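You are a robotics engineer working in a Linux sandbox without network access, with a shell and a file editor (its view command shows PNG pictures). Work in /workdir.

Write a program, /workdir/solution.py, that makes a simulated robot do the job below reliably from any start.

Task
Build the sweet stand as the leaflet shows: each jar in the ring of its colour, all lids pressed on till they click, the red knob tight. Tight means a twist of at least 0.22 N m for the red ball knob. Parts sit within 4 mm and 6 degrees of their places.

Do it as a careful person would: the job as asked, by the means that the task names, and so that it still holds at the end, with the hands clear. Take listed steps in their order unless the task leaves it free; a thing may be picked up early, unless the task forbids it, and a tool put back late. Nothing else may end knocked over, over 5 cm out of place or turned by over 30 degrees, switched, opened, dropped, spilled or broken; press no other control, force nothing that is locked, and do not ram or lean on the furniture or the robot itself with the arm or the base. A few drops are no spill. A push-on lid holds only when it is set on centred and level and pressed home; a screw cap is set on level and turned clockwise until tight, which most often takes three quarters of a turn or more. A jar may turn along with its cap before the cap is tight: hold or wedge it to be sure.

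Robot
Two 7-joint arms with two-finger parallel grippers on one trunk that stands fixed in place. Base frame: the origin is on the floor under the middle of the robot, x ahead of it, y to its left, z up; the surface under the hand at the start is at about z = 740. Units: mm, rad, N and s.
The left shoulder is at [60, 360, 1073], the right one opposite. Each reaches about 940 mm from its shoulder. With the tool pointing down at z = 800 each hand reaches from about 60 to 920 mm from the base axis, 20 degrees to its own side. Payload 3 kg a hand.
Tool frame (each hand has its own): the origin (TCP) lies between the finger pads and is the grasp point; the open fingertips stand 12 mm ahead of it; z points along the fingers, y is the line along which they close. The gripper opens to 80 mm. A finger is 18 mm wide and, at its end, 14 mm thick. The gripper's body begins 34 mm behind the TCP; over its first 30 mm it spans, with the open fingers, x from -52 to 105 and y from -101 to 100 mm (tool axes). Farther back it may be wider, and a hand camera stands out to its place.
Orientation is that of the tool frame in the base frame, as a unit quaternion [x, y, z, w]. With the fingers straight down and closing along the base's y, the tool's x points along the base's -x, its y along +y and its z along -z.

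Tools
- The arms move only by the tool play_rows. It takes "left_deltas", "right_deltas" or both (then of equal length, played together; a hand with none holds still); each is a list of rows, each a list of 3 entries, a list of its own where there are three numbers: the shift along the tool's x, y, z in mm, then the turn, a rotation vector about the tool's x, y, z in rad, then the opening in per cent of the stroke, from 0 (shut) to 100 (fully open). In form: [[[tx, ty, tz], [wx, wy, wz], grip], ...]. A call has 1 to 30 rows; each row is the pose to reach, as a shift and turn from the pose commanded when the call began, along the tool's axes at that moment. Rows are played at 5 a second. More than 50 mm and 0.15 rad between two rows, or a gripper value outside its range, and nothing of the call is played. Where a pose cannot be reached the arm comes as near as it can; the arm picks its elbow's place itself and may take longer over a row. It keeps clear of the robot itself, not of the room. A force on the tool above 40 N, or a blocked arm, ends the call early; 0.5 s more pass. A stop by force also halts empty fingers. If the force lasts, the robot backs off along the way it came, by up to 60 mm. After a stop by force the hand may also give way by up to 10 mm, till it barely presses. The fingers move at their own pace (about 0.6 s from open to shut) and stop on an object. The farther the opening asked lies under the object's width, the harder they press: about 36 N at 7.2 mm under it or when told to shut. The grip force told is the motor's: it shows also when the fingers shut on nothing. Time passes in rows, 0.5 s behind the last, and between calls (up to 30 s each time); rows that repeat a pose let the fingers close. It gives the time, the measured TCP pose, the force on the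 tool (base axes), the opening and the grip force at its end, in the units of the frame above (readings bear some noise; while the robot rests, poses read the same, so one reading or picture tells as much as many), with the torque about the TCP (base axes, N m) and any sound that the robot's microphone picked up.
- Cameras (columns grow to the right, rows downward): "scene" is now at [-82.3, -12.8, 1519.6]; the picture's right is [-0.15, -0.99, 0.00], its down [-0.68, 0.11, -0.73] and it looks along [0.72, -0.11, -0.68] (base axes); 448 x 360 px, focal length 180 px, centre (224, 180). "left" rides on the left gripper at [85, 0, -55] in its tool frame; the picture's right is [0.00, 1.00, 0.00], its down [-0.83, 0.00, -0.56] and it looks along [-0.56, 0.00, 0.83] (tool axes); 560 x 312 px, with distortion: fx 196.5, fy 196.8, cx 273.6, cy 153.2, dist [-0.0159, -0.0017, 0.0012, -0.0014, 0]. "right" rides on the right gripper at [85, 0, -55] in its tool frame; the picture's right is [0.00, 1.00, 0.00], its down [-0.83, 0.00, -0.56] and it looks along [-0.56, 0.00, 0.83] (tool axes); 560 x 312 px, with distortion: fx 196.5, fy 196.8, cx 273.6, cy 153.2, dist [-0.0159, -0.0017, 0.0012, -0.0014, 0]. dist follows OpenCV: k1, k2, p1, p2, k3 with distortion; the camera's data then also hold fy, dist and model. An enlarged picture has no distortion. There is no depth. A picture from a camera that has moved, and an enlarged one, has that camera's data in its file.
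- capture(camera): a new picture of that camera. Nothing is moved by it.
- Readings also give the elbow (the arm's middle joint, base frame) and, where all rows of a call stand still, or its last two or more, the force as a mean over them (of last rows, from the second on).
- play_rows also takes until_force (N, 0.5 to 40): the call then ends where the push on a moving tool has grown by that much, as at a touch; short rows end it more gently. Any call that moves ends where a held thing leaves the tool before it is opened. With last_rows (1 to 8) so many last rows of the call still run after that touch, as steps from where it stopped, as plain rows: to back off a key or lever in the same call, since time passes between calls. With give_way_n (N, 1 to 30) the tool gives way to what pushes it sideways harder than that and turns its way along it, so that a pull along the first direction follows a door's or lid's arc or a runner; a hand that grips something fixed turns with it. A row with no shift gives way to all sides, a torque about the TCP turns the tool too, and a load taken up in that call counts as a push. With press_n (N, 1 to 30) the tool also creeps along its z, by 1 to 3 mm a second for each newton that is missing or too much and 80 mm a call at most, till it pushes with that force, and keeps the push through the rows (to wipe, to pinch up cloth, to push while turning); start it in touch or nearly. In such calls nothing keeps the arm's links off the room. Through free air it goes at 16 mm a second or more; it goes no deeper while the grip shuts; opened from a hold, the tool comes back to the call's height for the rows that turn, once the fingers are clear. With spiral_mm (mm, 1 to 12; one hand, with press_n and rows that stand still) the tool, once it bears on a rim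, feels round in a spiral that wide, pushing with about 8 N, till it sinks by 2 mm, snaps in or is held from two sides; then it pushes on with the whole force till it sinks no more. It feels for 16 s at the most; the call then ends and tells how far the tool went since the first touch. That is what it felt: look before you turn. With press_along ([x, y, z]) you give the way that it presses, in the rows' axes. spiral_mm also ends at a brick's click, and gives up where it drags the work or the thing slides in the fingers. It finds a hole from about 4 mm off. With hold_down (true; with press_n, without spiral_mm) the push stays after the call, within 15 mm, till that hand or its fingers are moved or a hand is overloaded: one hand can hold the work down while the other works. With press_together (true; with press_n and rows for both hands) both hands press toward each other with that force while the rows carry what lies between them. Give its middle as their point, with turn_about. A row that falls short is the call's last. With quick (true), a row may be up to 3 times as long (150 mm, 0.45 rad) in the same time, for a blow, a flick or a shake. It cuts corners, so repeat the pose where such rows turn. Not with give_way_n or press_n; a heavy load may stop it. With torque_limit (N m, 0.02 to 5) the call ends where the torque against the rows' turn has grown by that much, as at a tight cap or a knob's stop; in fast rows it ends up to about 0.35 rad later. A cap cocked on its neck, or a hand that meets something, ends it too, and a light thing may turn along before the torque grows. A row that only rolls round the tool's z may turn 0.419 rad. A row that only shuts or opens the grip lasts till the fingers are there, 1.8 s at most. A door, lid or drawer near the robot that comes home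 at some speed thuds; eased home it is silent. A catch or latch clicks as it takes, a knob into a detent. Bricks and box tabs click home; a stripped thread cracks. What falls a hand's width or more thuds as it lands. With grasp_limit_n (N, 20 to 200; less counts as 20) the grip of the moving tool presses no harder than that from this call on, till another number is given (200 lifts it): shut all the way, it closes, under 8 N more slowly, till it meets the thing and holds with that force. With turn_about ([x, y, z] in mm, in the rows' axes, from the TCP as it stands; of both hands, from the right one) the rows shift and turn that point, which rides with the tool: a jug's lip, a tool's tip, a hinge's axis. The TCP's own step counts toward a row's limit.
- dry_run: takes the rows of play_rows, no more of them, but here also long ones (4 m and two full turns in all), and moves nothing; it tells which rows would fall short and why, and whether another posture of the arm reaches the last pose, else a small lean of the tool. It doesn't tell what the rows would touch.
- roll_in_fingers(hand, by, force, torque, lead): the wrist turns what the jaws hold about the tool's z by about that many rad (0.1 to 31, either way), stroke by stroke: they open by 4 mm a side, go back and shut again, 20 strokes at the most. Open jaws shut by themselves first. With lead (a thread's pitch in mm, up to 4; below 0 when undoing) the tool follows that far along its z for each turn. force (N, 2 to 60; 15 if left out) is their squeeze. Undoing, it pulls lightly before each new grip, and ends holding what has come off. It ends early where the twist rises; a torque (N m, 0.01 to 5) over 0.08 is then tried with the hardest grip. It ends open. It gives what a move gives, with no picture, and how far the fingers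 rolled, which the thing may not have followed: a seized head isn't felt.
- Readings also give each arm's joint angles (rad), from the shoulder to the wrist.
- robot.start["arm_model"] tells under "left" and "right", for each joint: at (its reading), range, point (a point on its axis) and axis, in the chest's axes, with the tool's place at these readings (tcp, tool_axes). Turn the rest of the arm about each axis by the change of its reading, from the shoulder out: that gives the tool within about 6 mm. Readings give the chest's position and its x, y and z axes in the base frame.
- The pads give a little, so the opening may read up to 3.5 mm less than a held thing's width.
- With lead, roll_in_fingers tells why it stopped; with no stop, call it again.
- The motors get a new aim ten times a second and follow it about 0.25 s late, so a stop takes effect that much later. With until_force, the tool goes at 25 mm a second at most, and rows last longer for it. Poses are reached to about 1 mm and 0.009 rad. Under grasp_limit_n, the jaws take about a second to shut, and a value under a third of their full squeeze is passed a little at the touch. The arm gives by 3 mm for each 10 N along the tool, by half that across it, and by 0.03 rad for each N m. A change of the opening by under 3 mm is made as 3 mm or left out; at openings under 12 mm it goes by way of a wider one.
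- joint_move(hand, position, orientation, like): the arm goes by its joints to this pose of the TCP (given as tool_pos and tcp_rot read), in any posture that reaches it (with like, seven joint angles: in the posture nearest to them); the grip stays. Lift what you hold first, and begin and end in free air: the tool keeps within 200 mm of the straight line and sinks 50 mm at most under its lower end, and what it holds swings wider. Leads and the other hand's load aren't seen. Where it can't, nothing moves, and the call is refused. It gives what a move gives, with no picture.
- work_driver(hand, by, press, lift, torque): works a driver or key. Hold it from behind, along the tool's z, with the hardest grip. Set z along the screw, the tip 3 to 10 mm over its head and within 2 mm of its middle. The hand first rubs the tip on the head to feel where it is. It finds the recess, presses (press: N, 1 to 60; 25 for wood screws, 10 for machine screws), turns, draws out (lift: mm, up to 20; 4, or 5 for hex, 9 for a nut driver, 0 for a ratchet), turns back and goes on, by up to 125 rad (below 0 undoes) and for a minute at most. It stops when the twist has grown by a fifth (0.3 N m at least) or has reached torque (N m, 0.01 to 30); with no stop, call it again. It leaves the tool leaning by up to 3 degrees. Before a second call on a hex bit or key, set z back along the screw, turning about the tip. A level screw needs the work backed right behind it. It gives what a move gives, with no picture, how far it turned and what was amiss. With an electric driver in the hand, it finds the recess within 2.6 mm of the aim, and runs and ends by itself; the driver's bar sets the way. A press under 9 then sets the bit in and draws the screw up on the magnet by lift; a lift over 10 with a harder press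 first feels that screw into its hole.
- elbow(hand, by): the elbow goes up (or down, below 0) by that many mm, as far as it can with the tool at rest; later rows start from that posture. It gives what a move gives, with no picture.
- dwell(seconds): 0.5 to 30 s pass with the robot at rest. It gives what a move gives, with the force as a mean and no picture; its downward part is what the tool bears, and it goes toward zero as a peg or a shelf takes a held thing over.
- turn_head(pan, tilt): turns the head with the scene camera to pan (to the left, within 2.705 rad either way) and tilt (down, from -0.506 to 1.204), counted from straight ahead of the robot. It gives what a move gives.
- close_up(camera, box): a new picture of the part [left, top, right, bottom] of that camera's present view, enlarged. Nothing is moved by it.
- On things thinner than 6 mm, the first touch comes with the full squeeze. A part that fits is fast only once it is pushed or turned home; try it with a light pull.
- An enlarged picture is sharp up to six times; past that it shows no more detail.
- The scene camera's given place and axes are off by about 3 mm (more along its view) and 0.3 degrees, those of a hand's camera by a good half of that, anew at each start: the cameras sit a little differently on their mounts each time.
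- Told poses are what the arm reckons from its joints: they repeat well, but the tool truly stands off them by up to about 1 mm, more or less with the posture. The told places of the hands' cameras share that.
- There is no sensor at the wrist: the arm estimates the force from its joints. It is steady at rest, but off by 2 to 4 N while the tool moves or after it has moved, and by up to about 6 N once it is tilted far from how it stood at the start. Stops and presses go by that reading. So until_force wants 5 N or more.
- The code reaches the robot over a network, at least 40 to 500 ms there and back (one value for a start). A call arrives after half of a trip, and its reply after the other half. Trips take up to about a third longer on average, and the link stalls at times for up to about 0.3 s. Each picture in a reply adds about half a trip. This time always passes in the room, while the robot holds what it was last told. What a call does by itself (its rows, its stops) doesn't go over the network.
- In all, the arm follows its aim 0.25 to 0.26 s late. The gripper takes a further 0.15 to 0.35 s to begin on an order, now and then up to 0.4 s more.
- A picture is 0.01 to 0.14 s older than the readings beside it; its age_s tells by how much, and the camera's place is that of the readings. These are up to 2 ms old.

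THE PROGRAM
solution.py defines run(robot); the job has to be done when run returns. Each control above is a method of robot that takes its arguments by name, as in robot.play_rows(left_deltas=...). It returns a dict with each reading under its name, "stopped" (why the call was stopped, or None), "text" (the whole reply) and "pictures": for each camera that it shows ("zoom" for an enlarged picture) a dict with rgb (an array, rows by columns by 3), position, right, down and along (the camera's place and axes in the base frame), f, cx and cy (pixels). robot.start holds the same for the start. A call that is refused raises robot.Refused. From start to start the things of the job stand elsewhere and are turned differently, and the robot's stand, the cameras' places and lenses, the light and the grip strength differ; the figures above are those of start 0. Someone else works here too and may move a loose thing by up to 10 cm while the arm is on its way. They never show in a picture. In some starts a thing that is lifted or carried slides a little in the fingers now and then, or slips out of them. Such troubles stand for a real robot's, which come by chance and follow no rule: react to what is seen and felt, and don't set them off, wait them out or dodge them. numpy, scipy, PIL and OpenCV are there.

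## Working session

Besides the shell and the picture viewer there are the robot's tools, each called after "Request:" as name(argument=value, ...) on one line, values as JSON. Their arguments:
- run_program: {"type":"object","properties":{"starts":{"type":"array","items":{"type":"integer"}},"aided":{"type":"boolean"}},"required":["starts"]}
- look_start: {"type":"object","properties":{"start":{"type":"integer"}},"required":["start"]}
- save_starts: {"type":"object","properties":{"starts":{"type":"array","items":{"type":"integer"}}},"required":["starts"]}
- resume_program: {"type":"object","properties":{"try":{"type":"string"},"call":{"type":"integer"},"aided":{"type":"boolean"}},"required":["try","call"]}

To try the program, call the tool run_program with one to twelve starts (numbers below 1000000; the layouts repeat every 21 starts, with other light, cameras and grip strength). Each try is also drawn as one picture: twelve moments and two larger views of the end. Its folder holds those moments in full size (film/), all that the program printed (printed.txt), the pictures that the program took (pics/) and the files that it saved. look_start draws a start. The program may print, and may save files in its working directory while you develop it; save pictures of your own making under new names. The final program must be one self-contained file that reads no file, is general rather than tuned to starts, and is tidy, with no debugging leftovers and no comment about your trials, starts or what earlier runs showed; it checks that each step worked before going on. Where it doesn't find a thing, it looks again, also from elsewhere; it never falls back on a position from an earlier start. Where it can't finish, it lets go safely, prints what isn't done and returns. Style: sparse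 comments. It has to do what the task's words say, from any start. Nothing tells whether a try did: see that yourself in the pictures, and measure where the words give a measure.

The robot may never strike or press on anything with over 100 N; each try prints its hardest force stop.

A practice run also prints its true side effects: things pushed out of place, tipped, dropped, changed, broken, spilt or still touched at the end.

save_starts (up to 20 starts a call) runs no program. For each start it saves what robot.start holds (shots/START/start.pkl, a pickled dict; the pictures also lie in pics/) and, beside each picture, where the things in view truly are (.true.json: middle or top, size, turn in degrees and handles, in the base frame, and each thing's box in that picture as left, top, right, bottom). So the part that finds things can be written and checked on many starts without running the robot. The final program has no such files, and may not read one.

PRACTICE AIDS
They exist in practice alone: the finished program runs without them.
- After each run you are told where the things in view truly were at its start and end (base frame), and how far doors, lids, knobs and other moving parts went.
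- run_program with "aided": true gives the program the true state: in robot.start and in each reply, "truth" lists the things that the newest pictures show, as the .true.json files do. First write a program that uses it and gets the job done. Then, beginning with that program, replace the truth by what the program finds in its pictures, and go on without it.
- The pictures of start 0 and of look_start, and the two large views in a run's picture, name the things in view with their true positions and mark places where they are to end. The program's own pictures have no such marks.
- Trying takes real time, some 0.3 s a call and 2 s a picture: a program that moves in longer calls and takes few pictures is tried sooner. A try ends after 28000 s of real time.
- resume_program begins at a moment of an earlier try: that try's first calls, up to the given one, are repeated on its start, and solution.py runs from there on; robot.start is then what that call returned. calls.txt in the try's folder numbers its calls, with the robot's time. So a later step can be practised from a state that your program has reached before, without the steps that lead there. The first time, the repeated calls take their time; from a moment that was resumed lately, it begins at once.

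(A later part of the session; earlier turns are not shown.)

View /workdir/tmp/sheet_right.png

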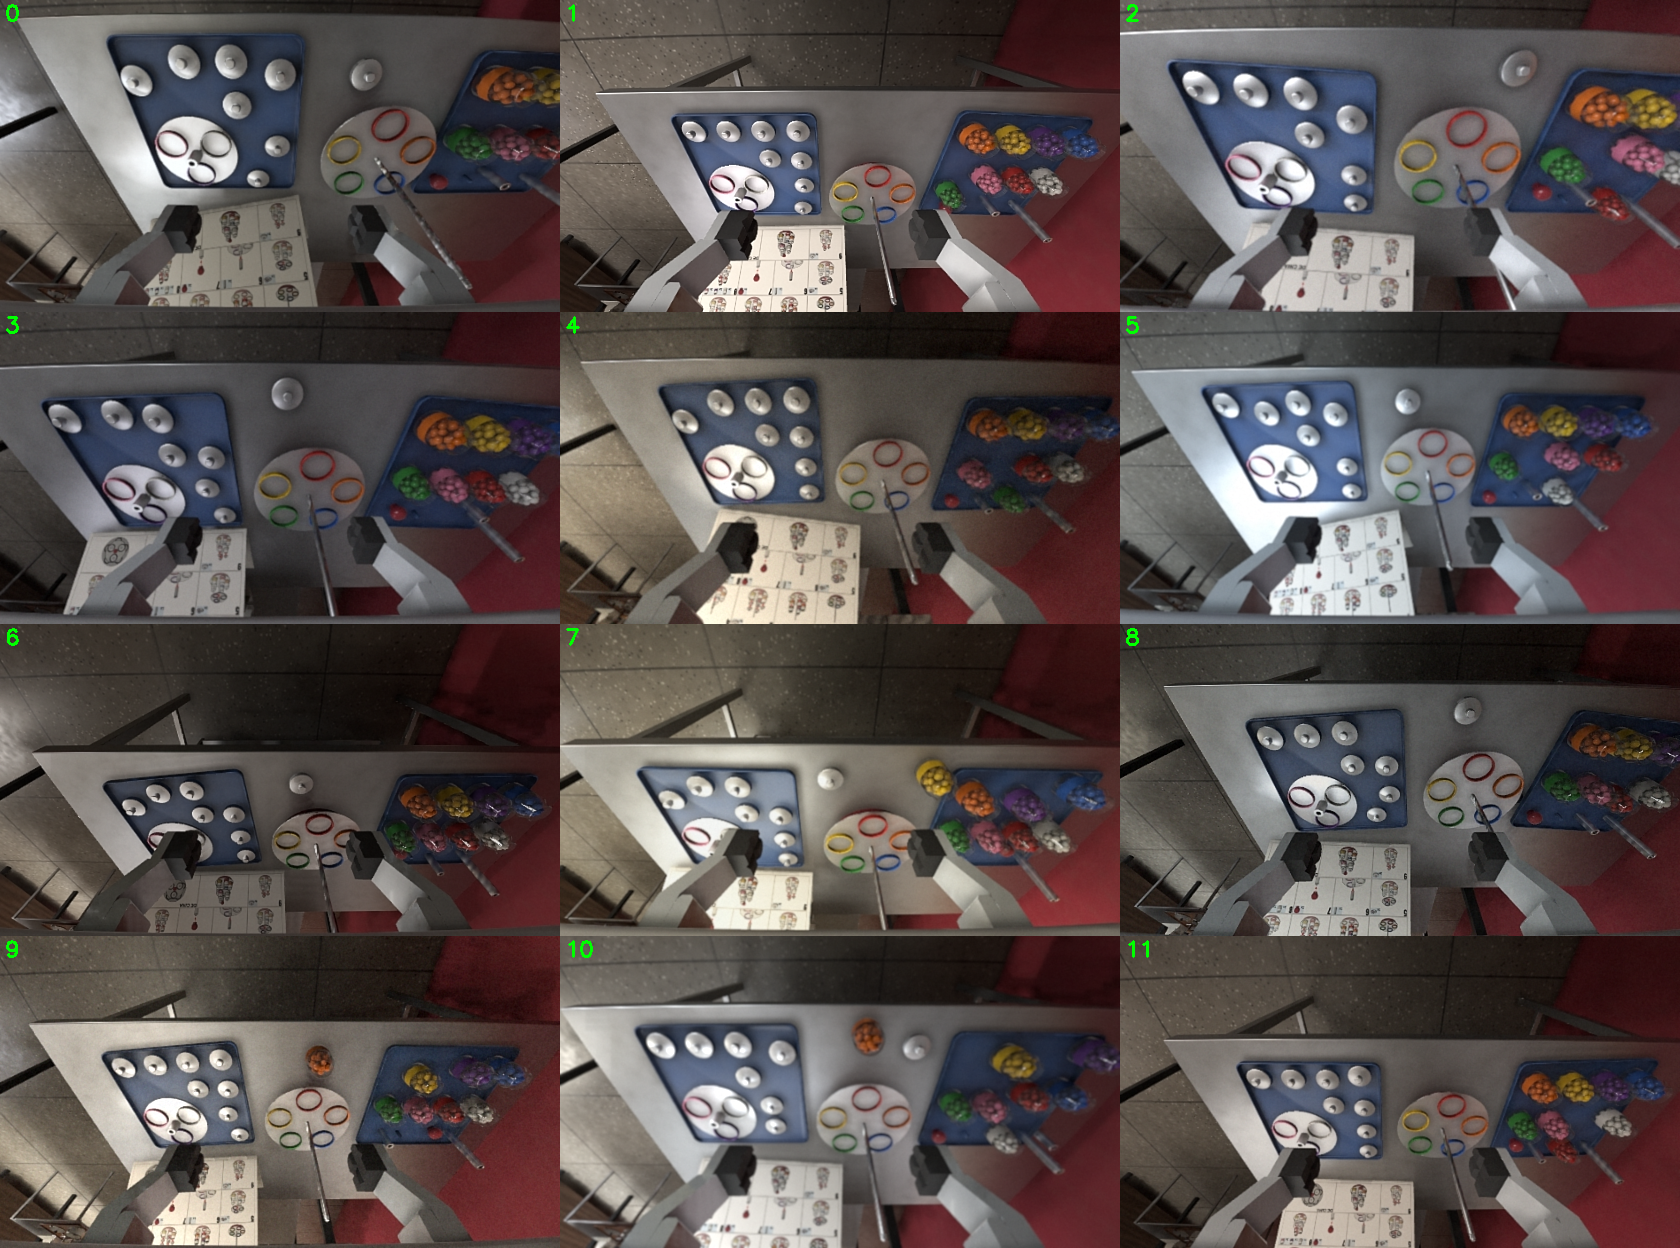

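View /workdir/tmp/sheet_left.png

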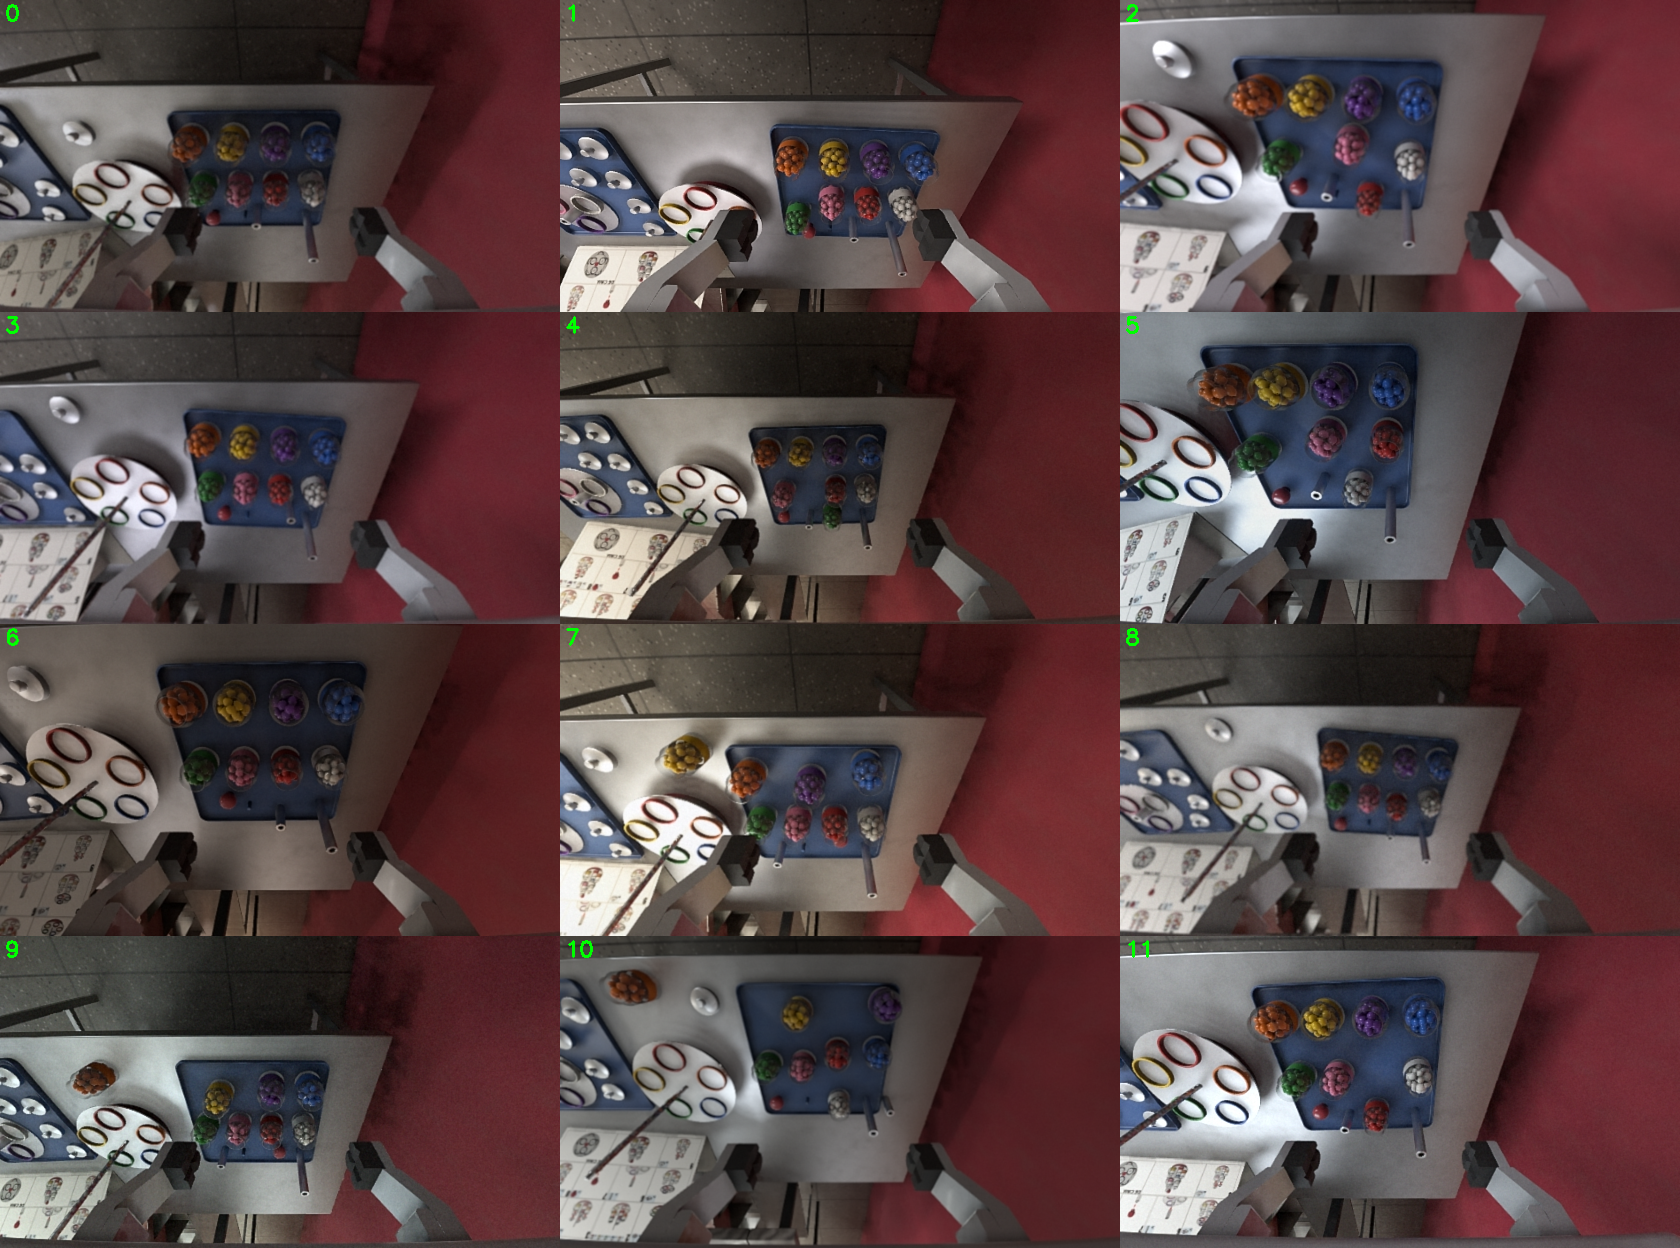

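View /workdir/tmp/sheet_scene.png

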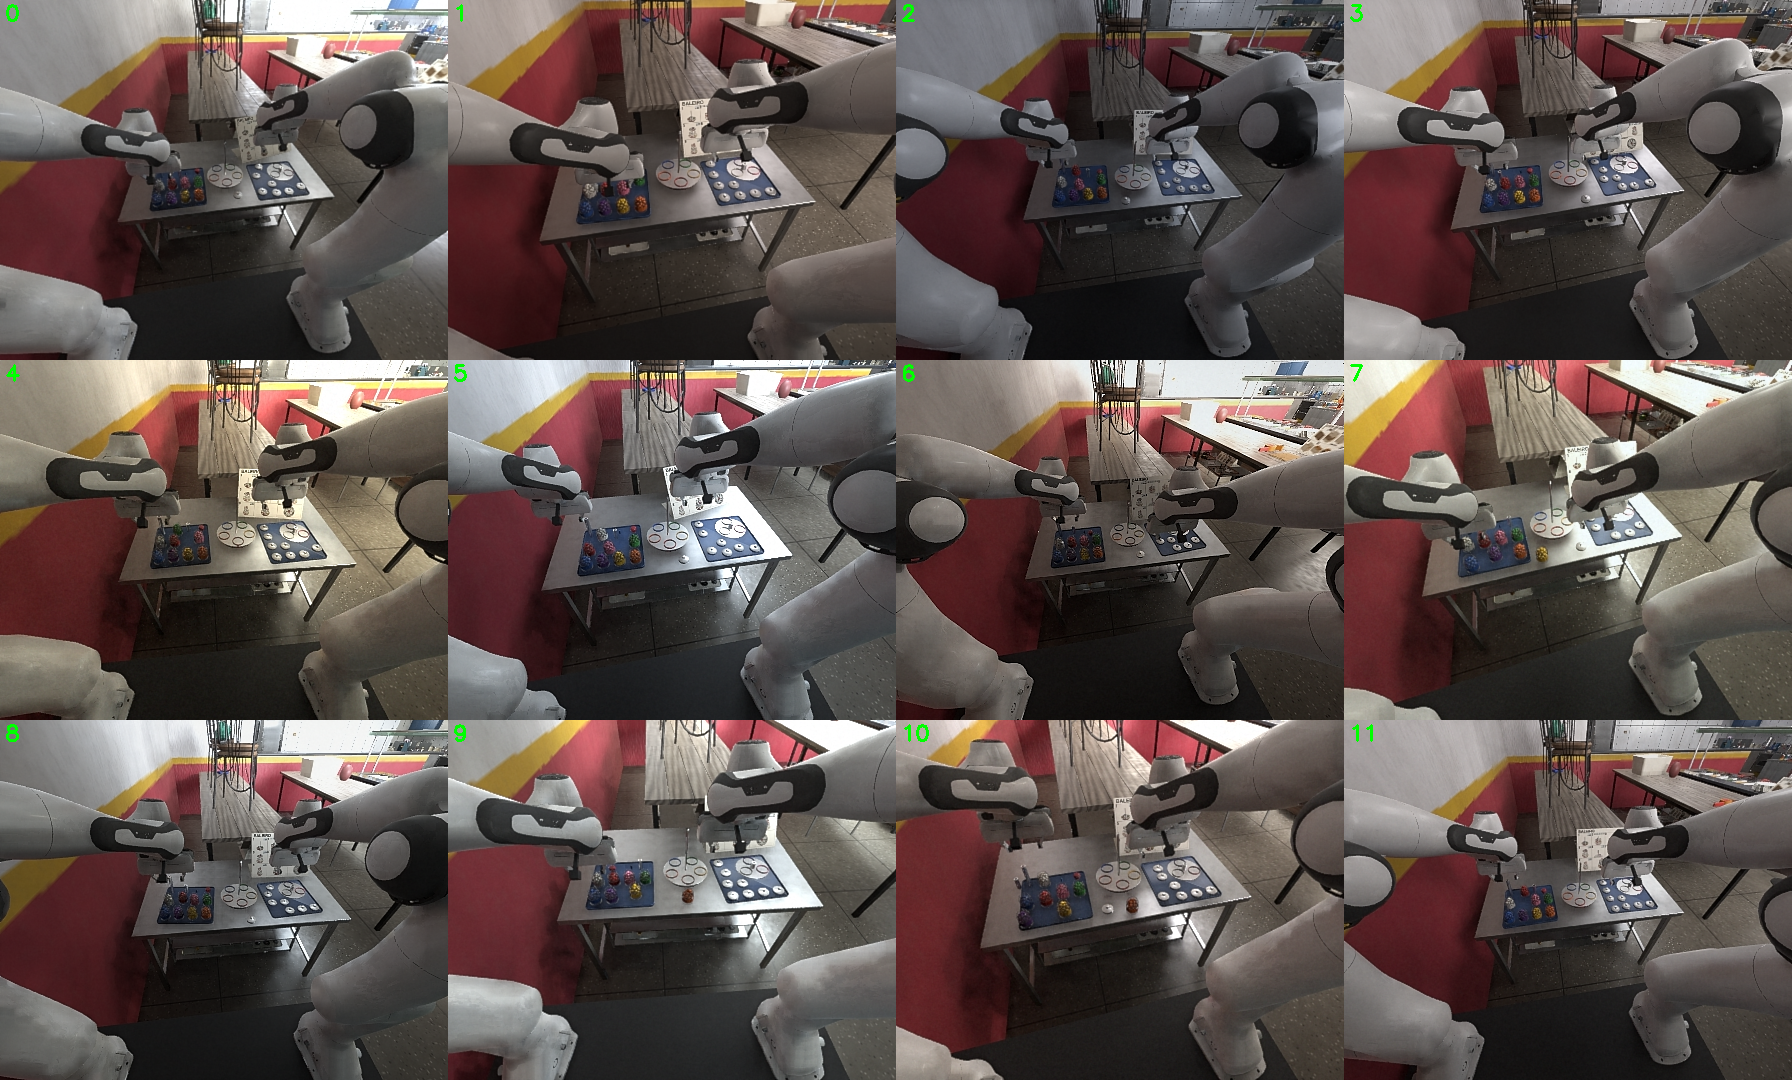

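```bash
cd /workdir; cat > lib0.py <<'E'
import numpy as np, cv2, json
from scipy.spatial.transform import Rotation as Rot, Slerp

def down(yaw=0.0, pitch=0.0):
    R0=np.diag([-1.,1,-1])
    return Rot.from_euler('z',yaw).as_matrix()@Rot.from_euler('y',-pitch).as_matrix()@R0

class Arm:
    def __init__(s,robot,side):
        s.r=robot; s.side=side; s.upd(robot.start); s.g=100
    def upd(s,o):
        s.o=o
        s.p=np.array(o[s.side+'_tool_pos'],float); s.R=Rot.from_quat(o[s.side+'_tcp_rot']).as_matrix()
    def go(s,p,R=None,g=None,step=40,**kw):
        p=np.array(p,float); R=s.R if R is None else R
        if g is not None: s.g=g
        while True:
            d=s.R.T@(p-s.p); w=Rot.from_matrix(s.R.T@R).as_rotvec()
            n=int(max(1,np.ceil(np.linalg.norm(d)/step),np.ceil(np.linalg.norm(w)/0.14)))
            rows=[[list(d*k/n),list(w*k/n),s.g] for k in range(1,min(n,30)+1)]
            o=s.r.play_rows(**{s.side+'_deltas':rows},**kw); s.upd(o)
            if n<=30 or o['stopped']: break
        print(s.side,'go',p.round(1),'->',s.p,o['stopped'],list(o['pictures']) if 'pictures' in o else None)
        return o
def save(name,pic):
    cv2.imwrite(name+'.png',pic['rgb'][...,::-1])
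E
cat lib0.py > solution.py; cat >> solution.py <<'E'
def run(robot):
    L=Arm(robot,'left'); R=Arm(robot,'right')
    print(robot.start.get('truth'))
    o=R.go([700,-430,1000],down(0,0.8))
    print(o['text']); print(o.keys())
    o=robot.capture(camera='right'); print(o['text']); print(o.keys())
    o=robot.close_up(camera='right',box=[140,0,420,312]); print(o['text'])
    print({k:(v.shape if hasattr(v,'shape') else v) for k,v in o['pictures']['zoom'].items()})
    o=R.go([780,-430,980],down(0,0.8))
    o=robot.capture(camera='right')
    for b in ([120,0,280,160],[270,0,430,160],[120,150,280,310],[270,150,430,310]):
        o=robot.close_up(camera='right',box=b)
    o=R.go([640,-500,900],down(0,0.1))
    o=robot.capture(camera='right')
    o=robot.close_up(camera='right',box=[140,60,420,260])
    o=L.go([700,120,950],down(0,0.0))
    o=robot.capture(camera='left')
    o=robot.close_up(camera='left',box=[140,60,420,260])
    print(o.get('truth'))
E
```

```text
(no output)
```

Request:
run_program(starts=[0], aided=true)

```text
start 0: the program ran to its end; ended at 9 s after 15 calls; force stops 0; side effects: none; picture: runs/003_start0/film.png
truly, at the start (base frame, mm): sweet stand base middle [752.0, -142.0, 874.0], turned -90.0 degrees; red sweet jar middle [712.0, 181.0, 781.0], turned 108.0 degrees; yellow sweet jar middle [603.0, 104.0, 781.0], turned 27.0 degrees; green sweet jar middle [713.0, 29.0, 781.0], turned 13.0 degrees; blue sweet jar middle [601.0, 256.0, 781.0], turned 13.0 degrees; orange sweet jar middle [603.0, 28.0, 781.0], turned 89.0 degrees; pink sweet jar middle [713.0, 105.0, 781.0], turned -174.0 degrees; purple sweet jar middle [602.0, 180.0, 781.0], turned -112.0 degrees; white sweet jar middle [711.0, 257.0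, 781.0], turned 176.0 degrees; long spacer sleeve middle [821.0, 258.0, 806.0], turned 0.0 degrees; short spacer sleeve middle [801.0, 138.0, 774.0], turned -143.0 degrees; upper tier middle [759.0, -513.0, 764.0], turned -90.0 degrees; jar lid middle [596.0, -193.0, 754.0], turned 94.0 degrees; jar lid middle [597.0, -339.0, 758.0], turned -96.0 degrees; jar lid middle [737.0, -342.0, 758.0], turned 0.0 degrees; jar lid middle [825.0, -385.0, 758.0], turned -86.0 degrees
truly, at the end (base frame, mm): sweet stand base middle [752.0, -142.0, 874.0], turned -90.0 degrees; red sweet jar middle [712.0, 181.0, 781.0], turned 108.0 degrees; yellow sweet jar middle [603.0, 104.0, 781.0], turned 27.0 degrees; green sweet jar middle [713.0, 29.0, 781.0], turned 13.0 degrees; blue sweet jar middle [601.0, 256.0, 781.0], turned 13.0 degrees; orange sweet jar middle [603.0, 28.0, 781.0], turned 89.0 degrees; pink sweet jar middle [713.0, 105.0, 781.0], turned -174.0 degrees; purple sweet jar middle [602.0, 180.0, 781.0], turned -112.0 degrees; white sweet jar middle [711.0, 257.0, 781.0], turned 176.0 degrees; long spacer sleeve middle [821.0, 258.0, 806.0], turned 0.0 degrees; short spacer sleeve middle [801.0, 138.0, 774.0], turned -143.0 degrees; upper tier middle [759.0, -513.0, 764.0], turned -90.0 degrees; jar lid middle [596.0, -193.0, 754.0], turned 94.0 degrees; jar lid middle [597.0, -339.0, 758.0], turned -96.0 degrees; jar lid middle [737.0, -342.0, 758.0], turned 0.0 degrees; jar lid middle [825.0, -385.0, 758.0], turned -86.0 degrees
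'rgb': (312, 560, 3)}
right go [ 780. -430.  980.] -> [ 779.5 -429.7  980.1] None []
right go [ 640. -500.  900.] -> [ 640.1 -501.3  900. ] None []
left go [700. 120. 950.] -> [700.  119.9 950.1] None []
[{'name': 'sweet stand base', 'centre': [752.0, -142.0, 874.0], 'size': [224.0, 224.0, 269.0], 'yaw': -90.0, 'tilt': 0, 'foot_top_z': [740.0, 1009.0]}, {'name': 'red sweet jar', 'centre': [712.0, 181.0, 781.0], 'size': [54.0, 54.0, 75.0], 'yaw': 108.0, 'tilt': 0, 'foot_top_z': [744.0, 819.0]}, {'name': 'yellow sweet jar', 'centre': [603.0, 104.0, 781.0], 'size': [54.0, 54.0, 75.0], 'yaw': 27.0, 'tilt': 0, 'foot_top_z': [744.0, 819.0]}, {'name': 'green sweet jar', 'centre': [713.0, 29.0, 781.0], 'size': [54.0, 54.0, 75.0], 'yaw': 13.0, 'tilt': 0, 'foot_top_z': [744.0, 819.0]}, {'name': 'blue sweet jar', 'centre': [601.0, 256.0, 781.0], 'size': [54.0, 54.0, 75.0], 'yaw': 13.0, 'tilt': 0, 'foot_top_z': [744.0, 819.0]}, {'name': 'orange sweet jar', 'centre': [603.0, 28.0, 781.0], 'size': [54.0, 54.0, 75.0], 'yaw': 89.0, 'tilt': 0, 'foot_top_z': [744.0, 819.0]}, {'name': 'pink sweet jar', 'centre': [713.0, 105.0, 781.0], 'size': [54.0, 54.0, 75.0], 'yaw': -174.0, 'tilt': 0, 'foot_top_z': [744.0, 819.0]}, {'name': 'purple sweet jar', 'centre': [602.0, 180.0, 781.0], 'size': [54.0, 54.0, 75.0], 'yaw': -112.0, 'tilt': 0, 'foot_top_z': [744.0, 819.0]}, {'name': 'white sweet jar', 'centre': [711.0, 257.0, 781.0], 'size': [54.0, 54.0, 75.0], 'yaw': 176.0, 'tilt': 0, 'foot_top_z': [744.0, 819.0]}, {'name': 'long spacer sleeve', 'centre': [821.0, 258.0, 806.0], 'size': [20.0, 20.0, 125.0], 'yaw': 0.0, 'tilt': 0, 'foot_top_z': [744.0, 869.0]}, {'name': 'short spacer sleeve', 'centre': [801.0, 138.0, 774.0], 'size': [20.0, 20.0, 60.0], 'yaw': -143.0, 'tilt': 0, 'foot_top_z': [744.0, 804.0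]}, {'name': 'upper tier', 'centre': [759.0, -513.0, 764.0], 'size': [172.0, 172.0, 40.0], 'yaw': -90.0, 'tilt': 0, 'foot_top_z': [744.0, 784.0]}, {'name': 'jar lid', 'centre': [596.0, -193.0, 754.0], 'size': [51.0, 51.0, 28.0], 'yaw': 94.0, 'tilt': 0, 'foot_top_z': [740.0, 768.0]}, {'name': 'jar lid', 'centre': [597.0, -339.0, 758.0], 'size': [51.0, 51.0, 28.0], 'yaw': -96.0, 'tilt': 0, 'foot_top_z': [744.0, 772.0]}, {'name': 'jar lid', 'centre': [737.0, -342.0, 758.0], 'size': [51.0, 51.0, 28.0], 'yaw': 0.0, 'tilt': 0, 'foot_top_z': [744.0, 772.0]}, {'name': 'jar lid', 'centre': [825.0, -385.0, 758.0], 'size': [51.0, 51.0, 28.0], 'yaw': -86.0, 'tilt': 0, 'foot_top_z': [744.0, 772.0]}]
```

```bash
cd /workdir/runs/003_start0; ls . pics film; cat calls.txt; cut -c1-400 printed.txt | head -120; python3 -c "
import cv2,glob
for f in sorted(glob.glob('pics/*.png')): print(f,cv2.imread(f).shape)"
```

```text
.:
calls.txt
film
film.png
pics
printed.txt
solution.py

film:
00_0s.png
01_0s.png
02_0s.png
03_7s.png
04_7s.png
05_7s.png
06_7s.png
07_7s.png
08_7s.png
09_9s.png
10_9s.png
11_9s.png

pics:
000_left.json
000_left.png
000_right.json
000_right.png
000_scene.json
000_scene.png
002_right.json
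002_right.png
003_zoom.json
003_zoom.png
005_right.json
005_right.png
006_zoom.json
006_zoom.png
007_zoom.json
007_zoom.png
008_zoom.json
008_zoom.png
009_zoom.json
009_zoom.png
012_right.json
012_right.png
013_zoom.json
013_zoom.png
015_left.json
015_left.png
016_zoom.json
016_zoom.png
1 2.8 s play_rows
2 2.8 s capture
3 2.9 s close_up
4 4.3 s play_rows
5 4.4 s capture
6 4.5 s close_up
7 4.6 s close_up
8 4.7 s close_up
9 4.8 s close_up
10 6.5 s play_rows
11 6.6 s capture
12 6.7 s close_up
13 8.5 s play_rows
14 8.6 s capture
15 8.7 s close_up
[{'name': 'sweet stand base', 'centre': [752.0, -142.0, 874.0], 'size': [224.0, 224.0, 269.0], 'yaw': -90.0, 'tilt': 0, 'foot_top_z': [740.0, 1009.0]}, {'name': 'red sweet jar', 'centre': [712.0, 181.0, 781.0], 'size': [54.0, 54.0, 75.0], 'yaw': 108.0, 'tilt': 0, 'foot_top_z': [744.0, 819.0]}, {'name': 'yellow sweet jar', 'centre': [603.0, 104.0, 781.0], 'size': [54.0, 54.0, 75.0], 'yaw': 27.0, 't
right go [ 700. -430. 1000.] -> [ 700.6 -428.8 1000.5] None []
time: 2.8
left_tool_pos: [506.7, 179.0, 1016.9]
left_tcp_rot: [0.001, 1.0, 0.0, 0.0]
left_wrist_force: [1.5, 0.2, -0.3]
left_wrist_torque: [0.09, 0.3, -0.02]
left_opening: 80.0
left_finger_force: 0.1
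left_joint angles: [0.293, -0.129, 0.091, 2.367, 0.016, 0.902, 0.374]
left_elbow: [97.0, 341.0, 1396.9]
right_tool_pos: [700.6, -428.8, 1000.5]
right_tcp_rot: [0.001, 0.921, -0.001, 0.389]
right_wrist_force: [-1.6, 1.7, -0.6]
right_wrist_torque: [-0.03, 0.08, -0.03]
right_opening: 80.0
right_finger_force: 0.1
right_joint angles: [-0.663, 0.307, 0.695, 2.257, 0.728, -0.218, -0.85]
right_elbow: [215.0, -414.0, 1355.1]
right joints allow a turn about the tool's z of: [3.84, -6.283]
chest position: [0.1, 0.1, 1072.8]
chest axes: [[1.0, -0.0001, 0.0], [0.0001, 1.0, 0.0], [0.0, 0.0, 1.0]]
head pan, tilt: [-0.155, 0.754]
dict_keys(['stopped', 'text', 'time', 'left_tool_pos', 'left_tcp_rot', 'left_wrist_force', 'left_wrist_torque', 'left_opening', 'left_finger_force', 'left_joint angles', 'left_elbow', 'right_tool_pos', 'right_tcp_rot', 'right_wrist_force', 'right_wrist_torque', 'right_opening', 'right_finger_force', 'right_joint angles', 'right_elbow', "right joints allow a turn about the tool's z of", 'chest posi
taken
dict_keys(['stopped', 'text', 'taken', 'truth', 'pictures'])
0.98 times; it has an f, cx and cy of its own
{'position': (3,), 'right': (3,), 'down': (3,), 'along': (3,), 'f': 191.9, 'cx': 272.7, 'cy': 153.6, 'age_s': 0.046, 'rgb': (312, 560, 3)}
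right go [ 780. -430.  980.] -> [ 779.5 -429.7  980.1] None []
right go [ 640. -500.  900.] -> [ 640.1 -501.3  900. ] None []
left go [700. 120. 950.] -> [700.  119.9 950.1] None []
[{'name': 'sweet stand base', 'centre': [752.0, -142.0, 874.0], 'size': [224.0, 224.0, 269.0], 'yaw': -90.0, 'tilt': 0, 'foot_top_z': [740.0, 1009.0]}, {'name': 'red sweet jar', 'centre': [712.0, 181.0, 781.0], 'size': [54.0, 54.0, 75.0], 'yaw': 108.0, 'tilt': 0, 'foot_top_z': [744.0, 819.0]}, {'name': 'yellow sweet jar', 'centre': [603.0, 104.0, 781.0], 'size': [54.0, 54.0, 75.0], 'yaw': 27.0, 't
pics/000_left.png (312, 560, 3)
pics/000_right.png (312, 560, 3)
pics/000_scene.png (360, 448, 3)
pics/002_right.png (312, 560, 3)
pics/003_zoom.png (312, 560, 3)
pics/005_right.png (312, 560, 3)
pics/006_zoom.png (312, 560, 3)
pics/007_zoom.png (312, 560, 3)
pics/008_zoom.png (312, 560, 3)
pics/009_zoom.png (312, 560, 3)
pics/012_right.png (312, 560, 3)
pics/013_zoom.png (312, 560, 3)
pics/015_left.png (312, 560, 3)
pics/016_zoom.png (312, 560, 3)
```

```bash
cd /workdir; cat > tmp/mont.py <<'E'
import sys,cv2,numpy as np
out,n,sc,rot=sys.argv[1],int(sys.argv[2]),float(sys.argv[3]),int(sys.argv[4])
ims=[]
for f in sys.argv[5:]:
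    im=cv2.imread(f)
    if rot: im=im[::-1,::-1].copy()
    im=cv2.resize(im,None,fx=sc,fy=sc,interpolation=cv2.INTER_CUBIC if sc>1 else cv2.INTER_AREA)
    cv2.putText(im,f.split('/')[-1][:-4],(4,14),0,0.45,(0,255,0),1)
    ims.append(im)
H=max(i.shape[0] for i in ims);W=max(i.shape[1] for i in ims)
ims=[cv2.copyMakeBorder(i,0,H-i.shape[0],0,W-i.shape[1],0) for i in ims]
while len(ims)%n: ims.append(np.zeros_like(ims[0]))
cv2.imwrite(out,np.vstack([np.hstack(ims[i:i+n]) for i in range(0,len(ims),n)]))
E
P=runs/003_start0/pics; python3 tmp/mont.py tmp/m.png 2 1.5 1 $P/005_right.png $P/002_right.png $P/009_zoom.png $P/008_zoom.png $P/007_zoom.png $P/006_zoom.png;  python3 tmp/mont.py tmp/m2.png 2 1.5 1 $P/012_right.png $P/013_zoom.png $P/015_left.png $P/016_zoom.png
```

```text
(no output)
```

View /workdir/tmp/m.png

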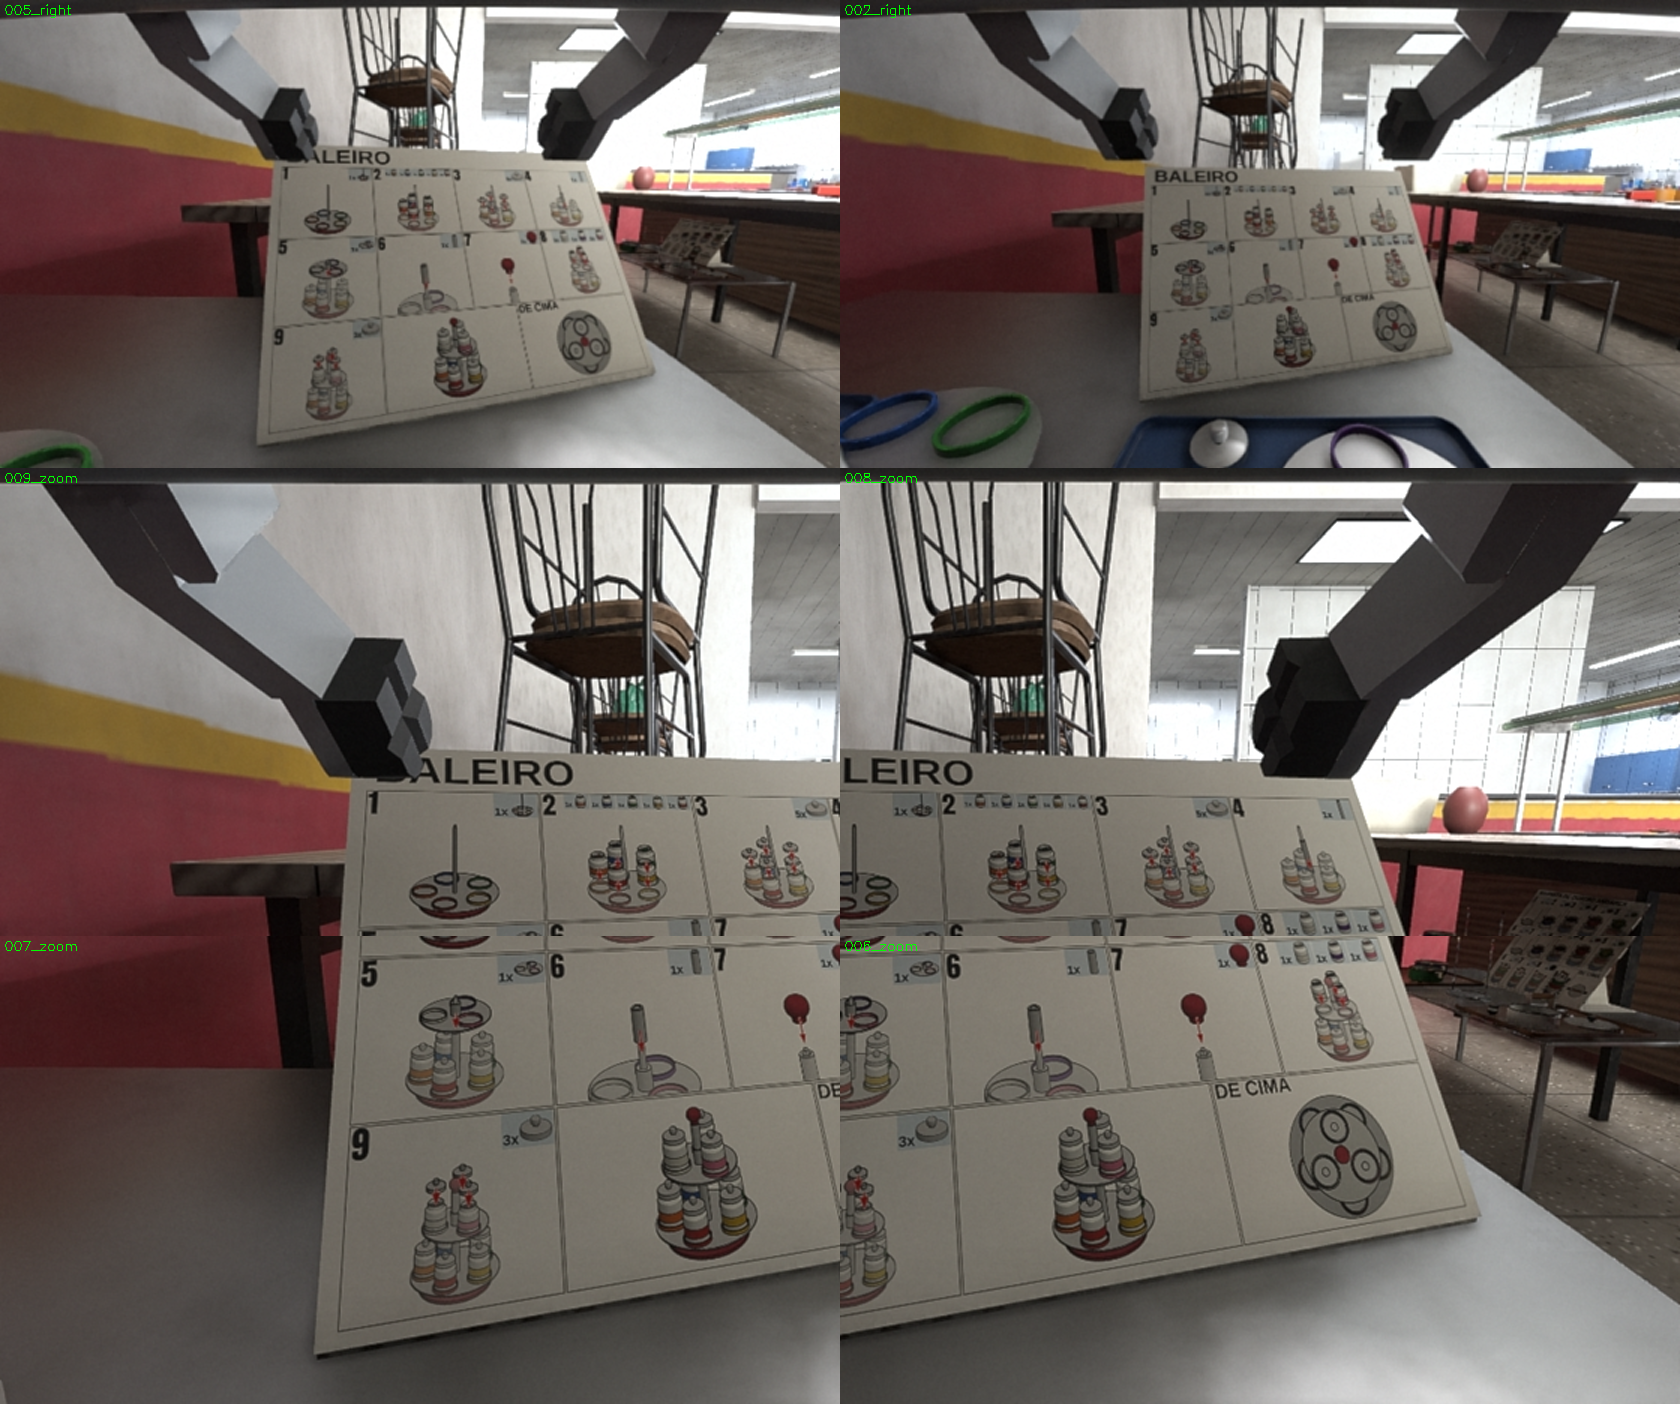

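View /workdir/tmp/m2.png

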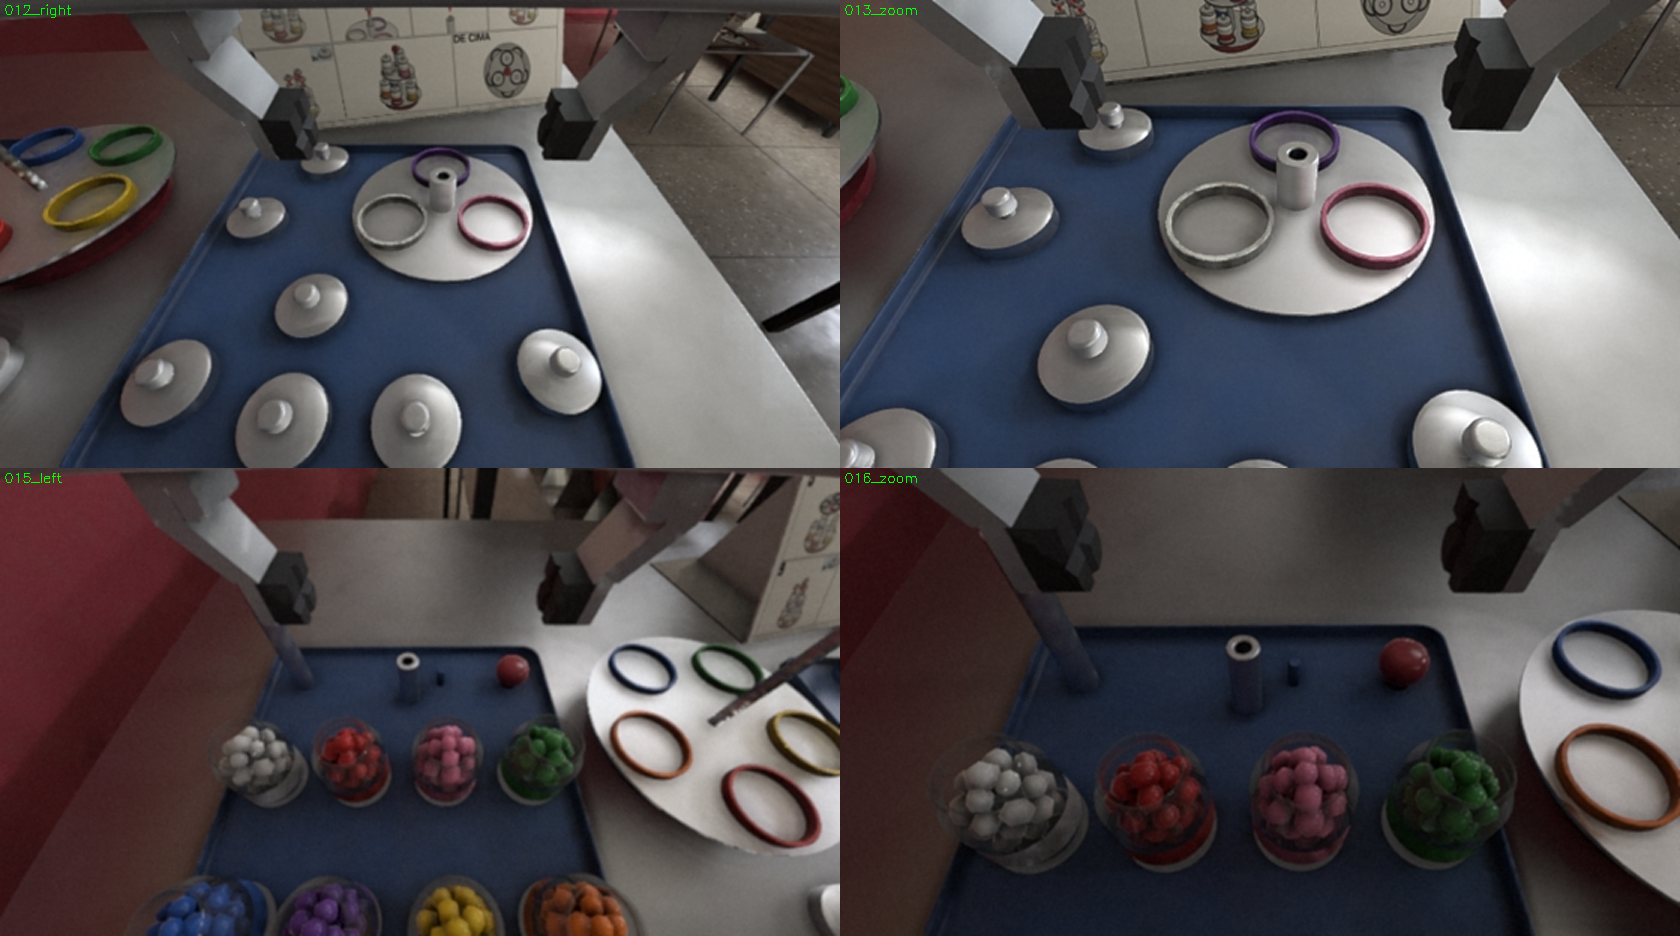

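View /workdir/runs/003_start0/film.png

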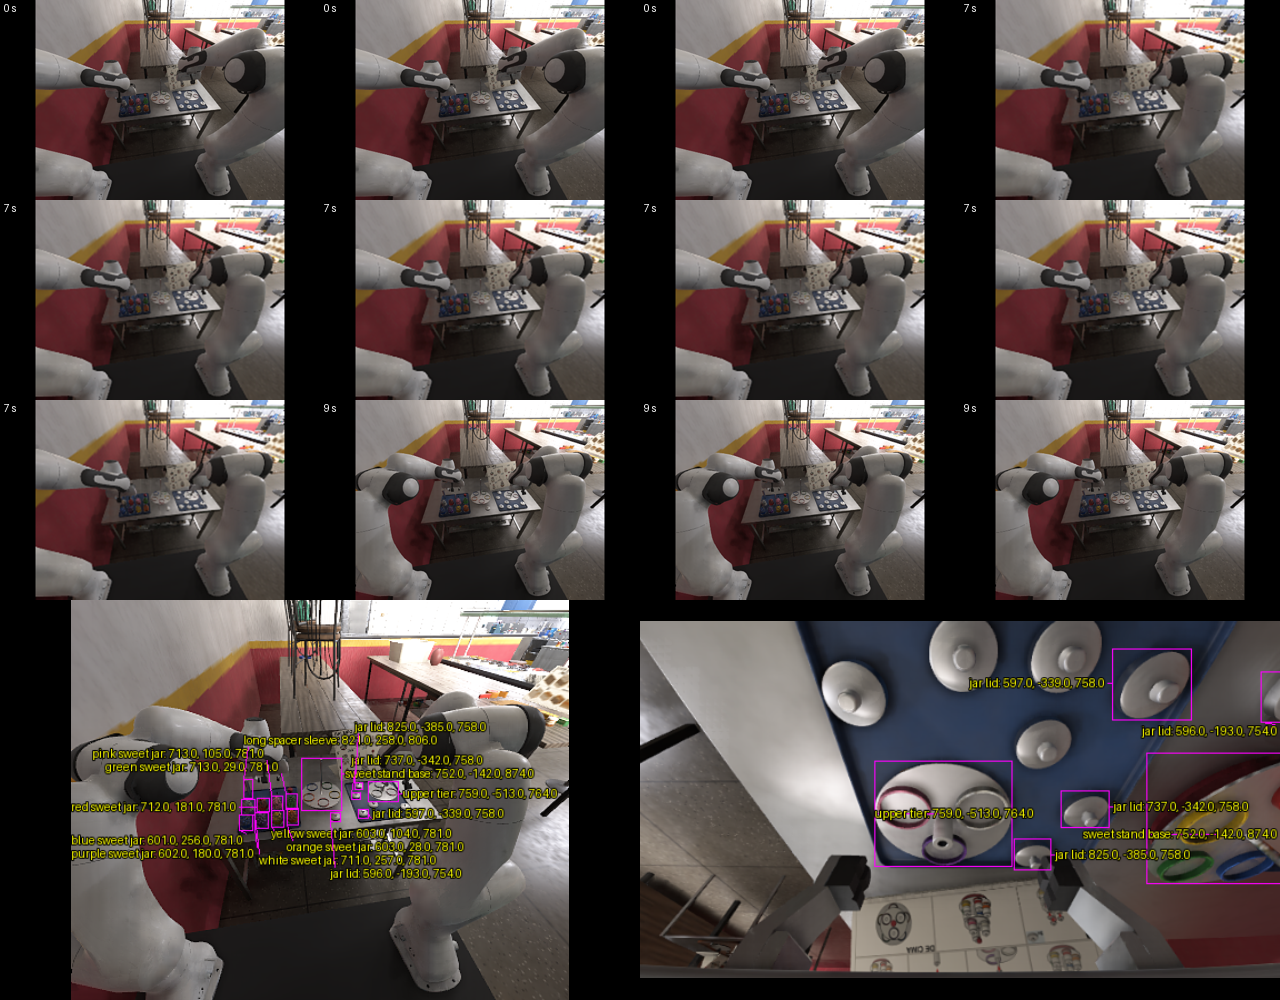

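```bash
cd /workdir; cat >> lib0.py <<'E'
def proj(pic,P):
    d=np.asarray(P,float)-np.asarray(pic['position'])
    x,y,z=d@np.asarray(pic['right']),d@np.asarray(pic['down']),d@np.asarray(pic['along'])
    return np.stack([pic['cx']+pic['f']*x/z,pic['cy']+pic['f']*y/z],-1)
def campose(a):
    C=np.array([[0,1,0],[-0.8269,0,-0.5622],[-0.5622,0,0.8269]])
    return dict(position=a.p+a.R@np.array([85,0,-55]),right=a.R@C[0],down=a.R@C[1],along=a.R@C[2],f=196.5,cx=273.6,cy=153.2)
def zoom(a,P,z):
    u,v=proj(campose(a),P); w,h=280/z,156/z
    u=np.clip(u,w,560-w); v=np.clip(v,h,312-h)
    return a.r.close_up(camera=a.side,box=[u-w,v-h,u+w,v+h])['pictures']['zoom']
E
cat lib0.py > solution.py; cat >> solution.py <<'E'
def run(robot):
    L=Arm(robot,'left'); R=Arm(robot,'right')
    o=R.go([780,-430,980],down(0,0.8))
    for b in ([220,140,300,200],[160,140,240,200],[290,140,380,200],[130,50,230,120],[200,40,290,110],[180,100,260,160],[240,100,320,160],[300,100,390,160]):
        o=robot.close_up(camera='right',box=b)
    o=R.go([560,-250,950],down(0.4,0.8))
    o=robot.capture(camera='right')
    zoom(R,[752,-142,1000],5); zoom(R,[752,-142,770],2)
    o=R.go([520,-250,860],down(0.4,1.0))
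    o=robot.capture(camera='right')
    zoom(R,[596,-193,754],3); zoom(R,[752,-142,770],2)
    o=L.go([480,120,870],down(0,0.9))
    o=robot.capture(camera='left')
    zoom(L,[603,104,781],2.5)
    o=L.go([600,120,950],down(0,0.5))
    o=L.go([780,120,900],down(0,0.5))
    o=robot.capture(camera='left')
    zoom(L,[823,30,760],5); zoom(L,[801,138,774],3);zoom(L,[821,258,806],2)
E
```

```text
(no output)
```

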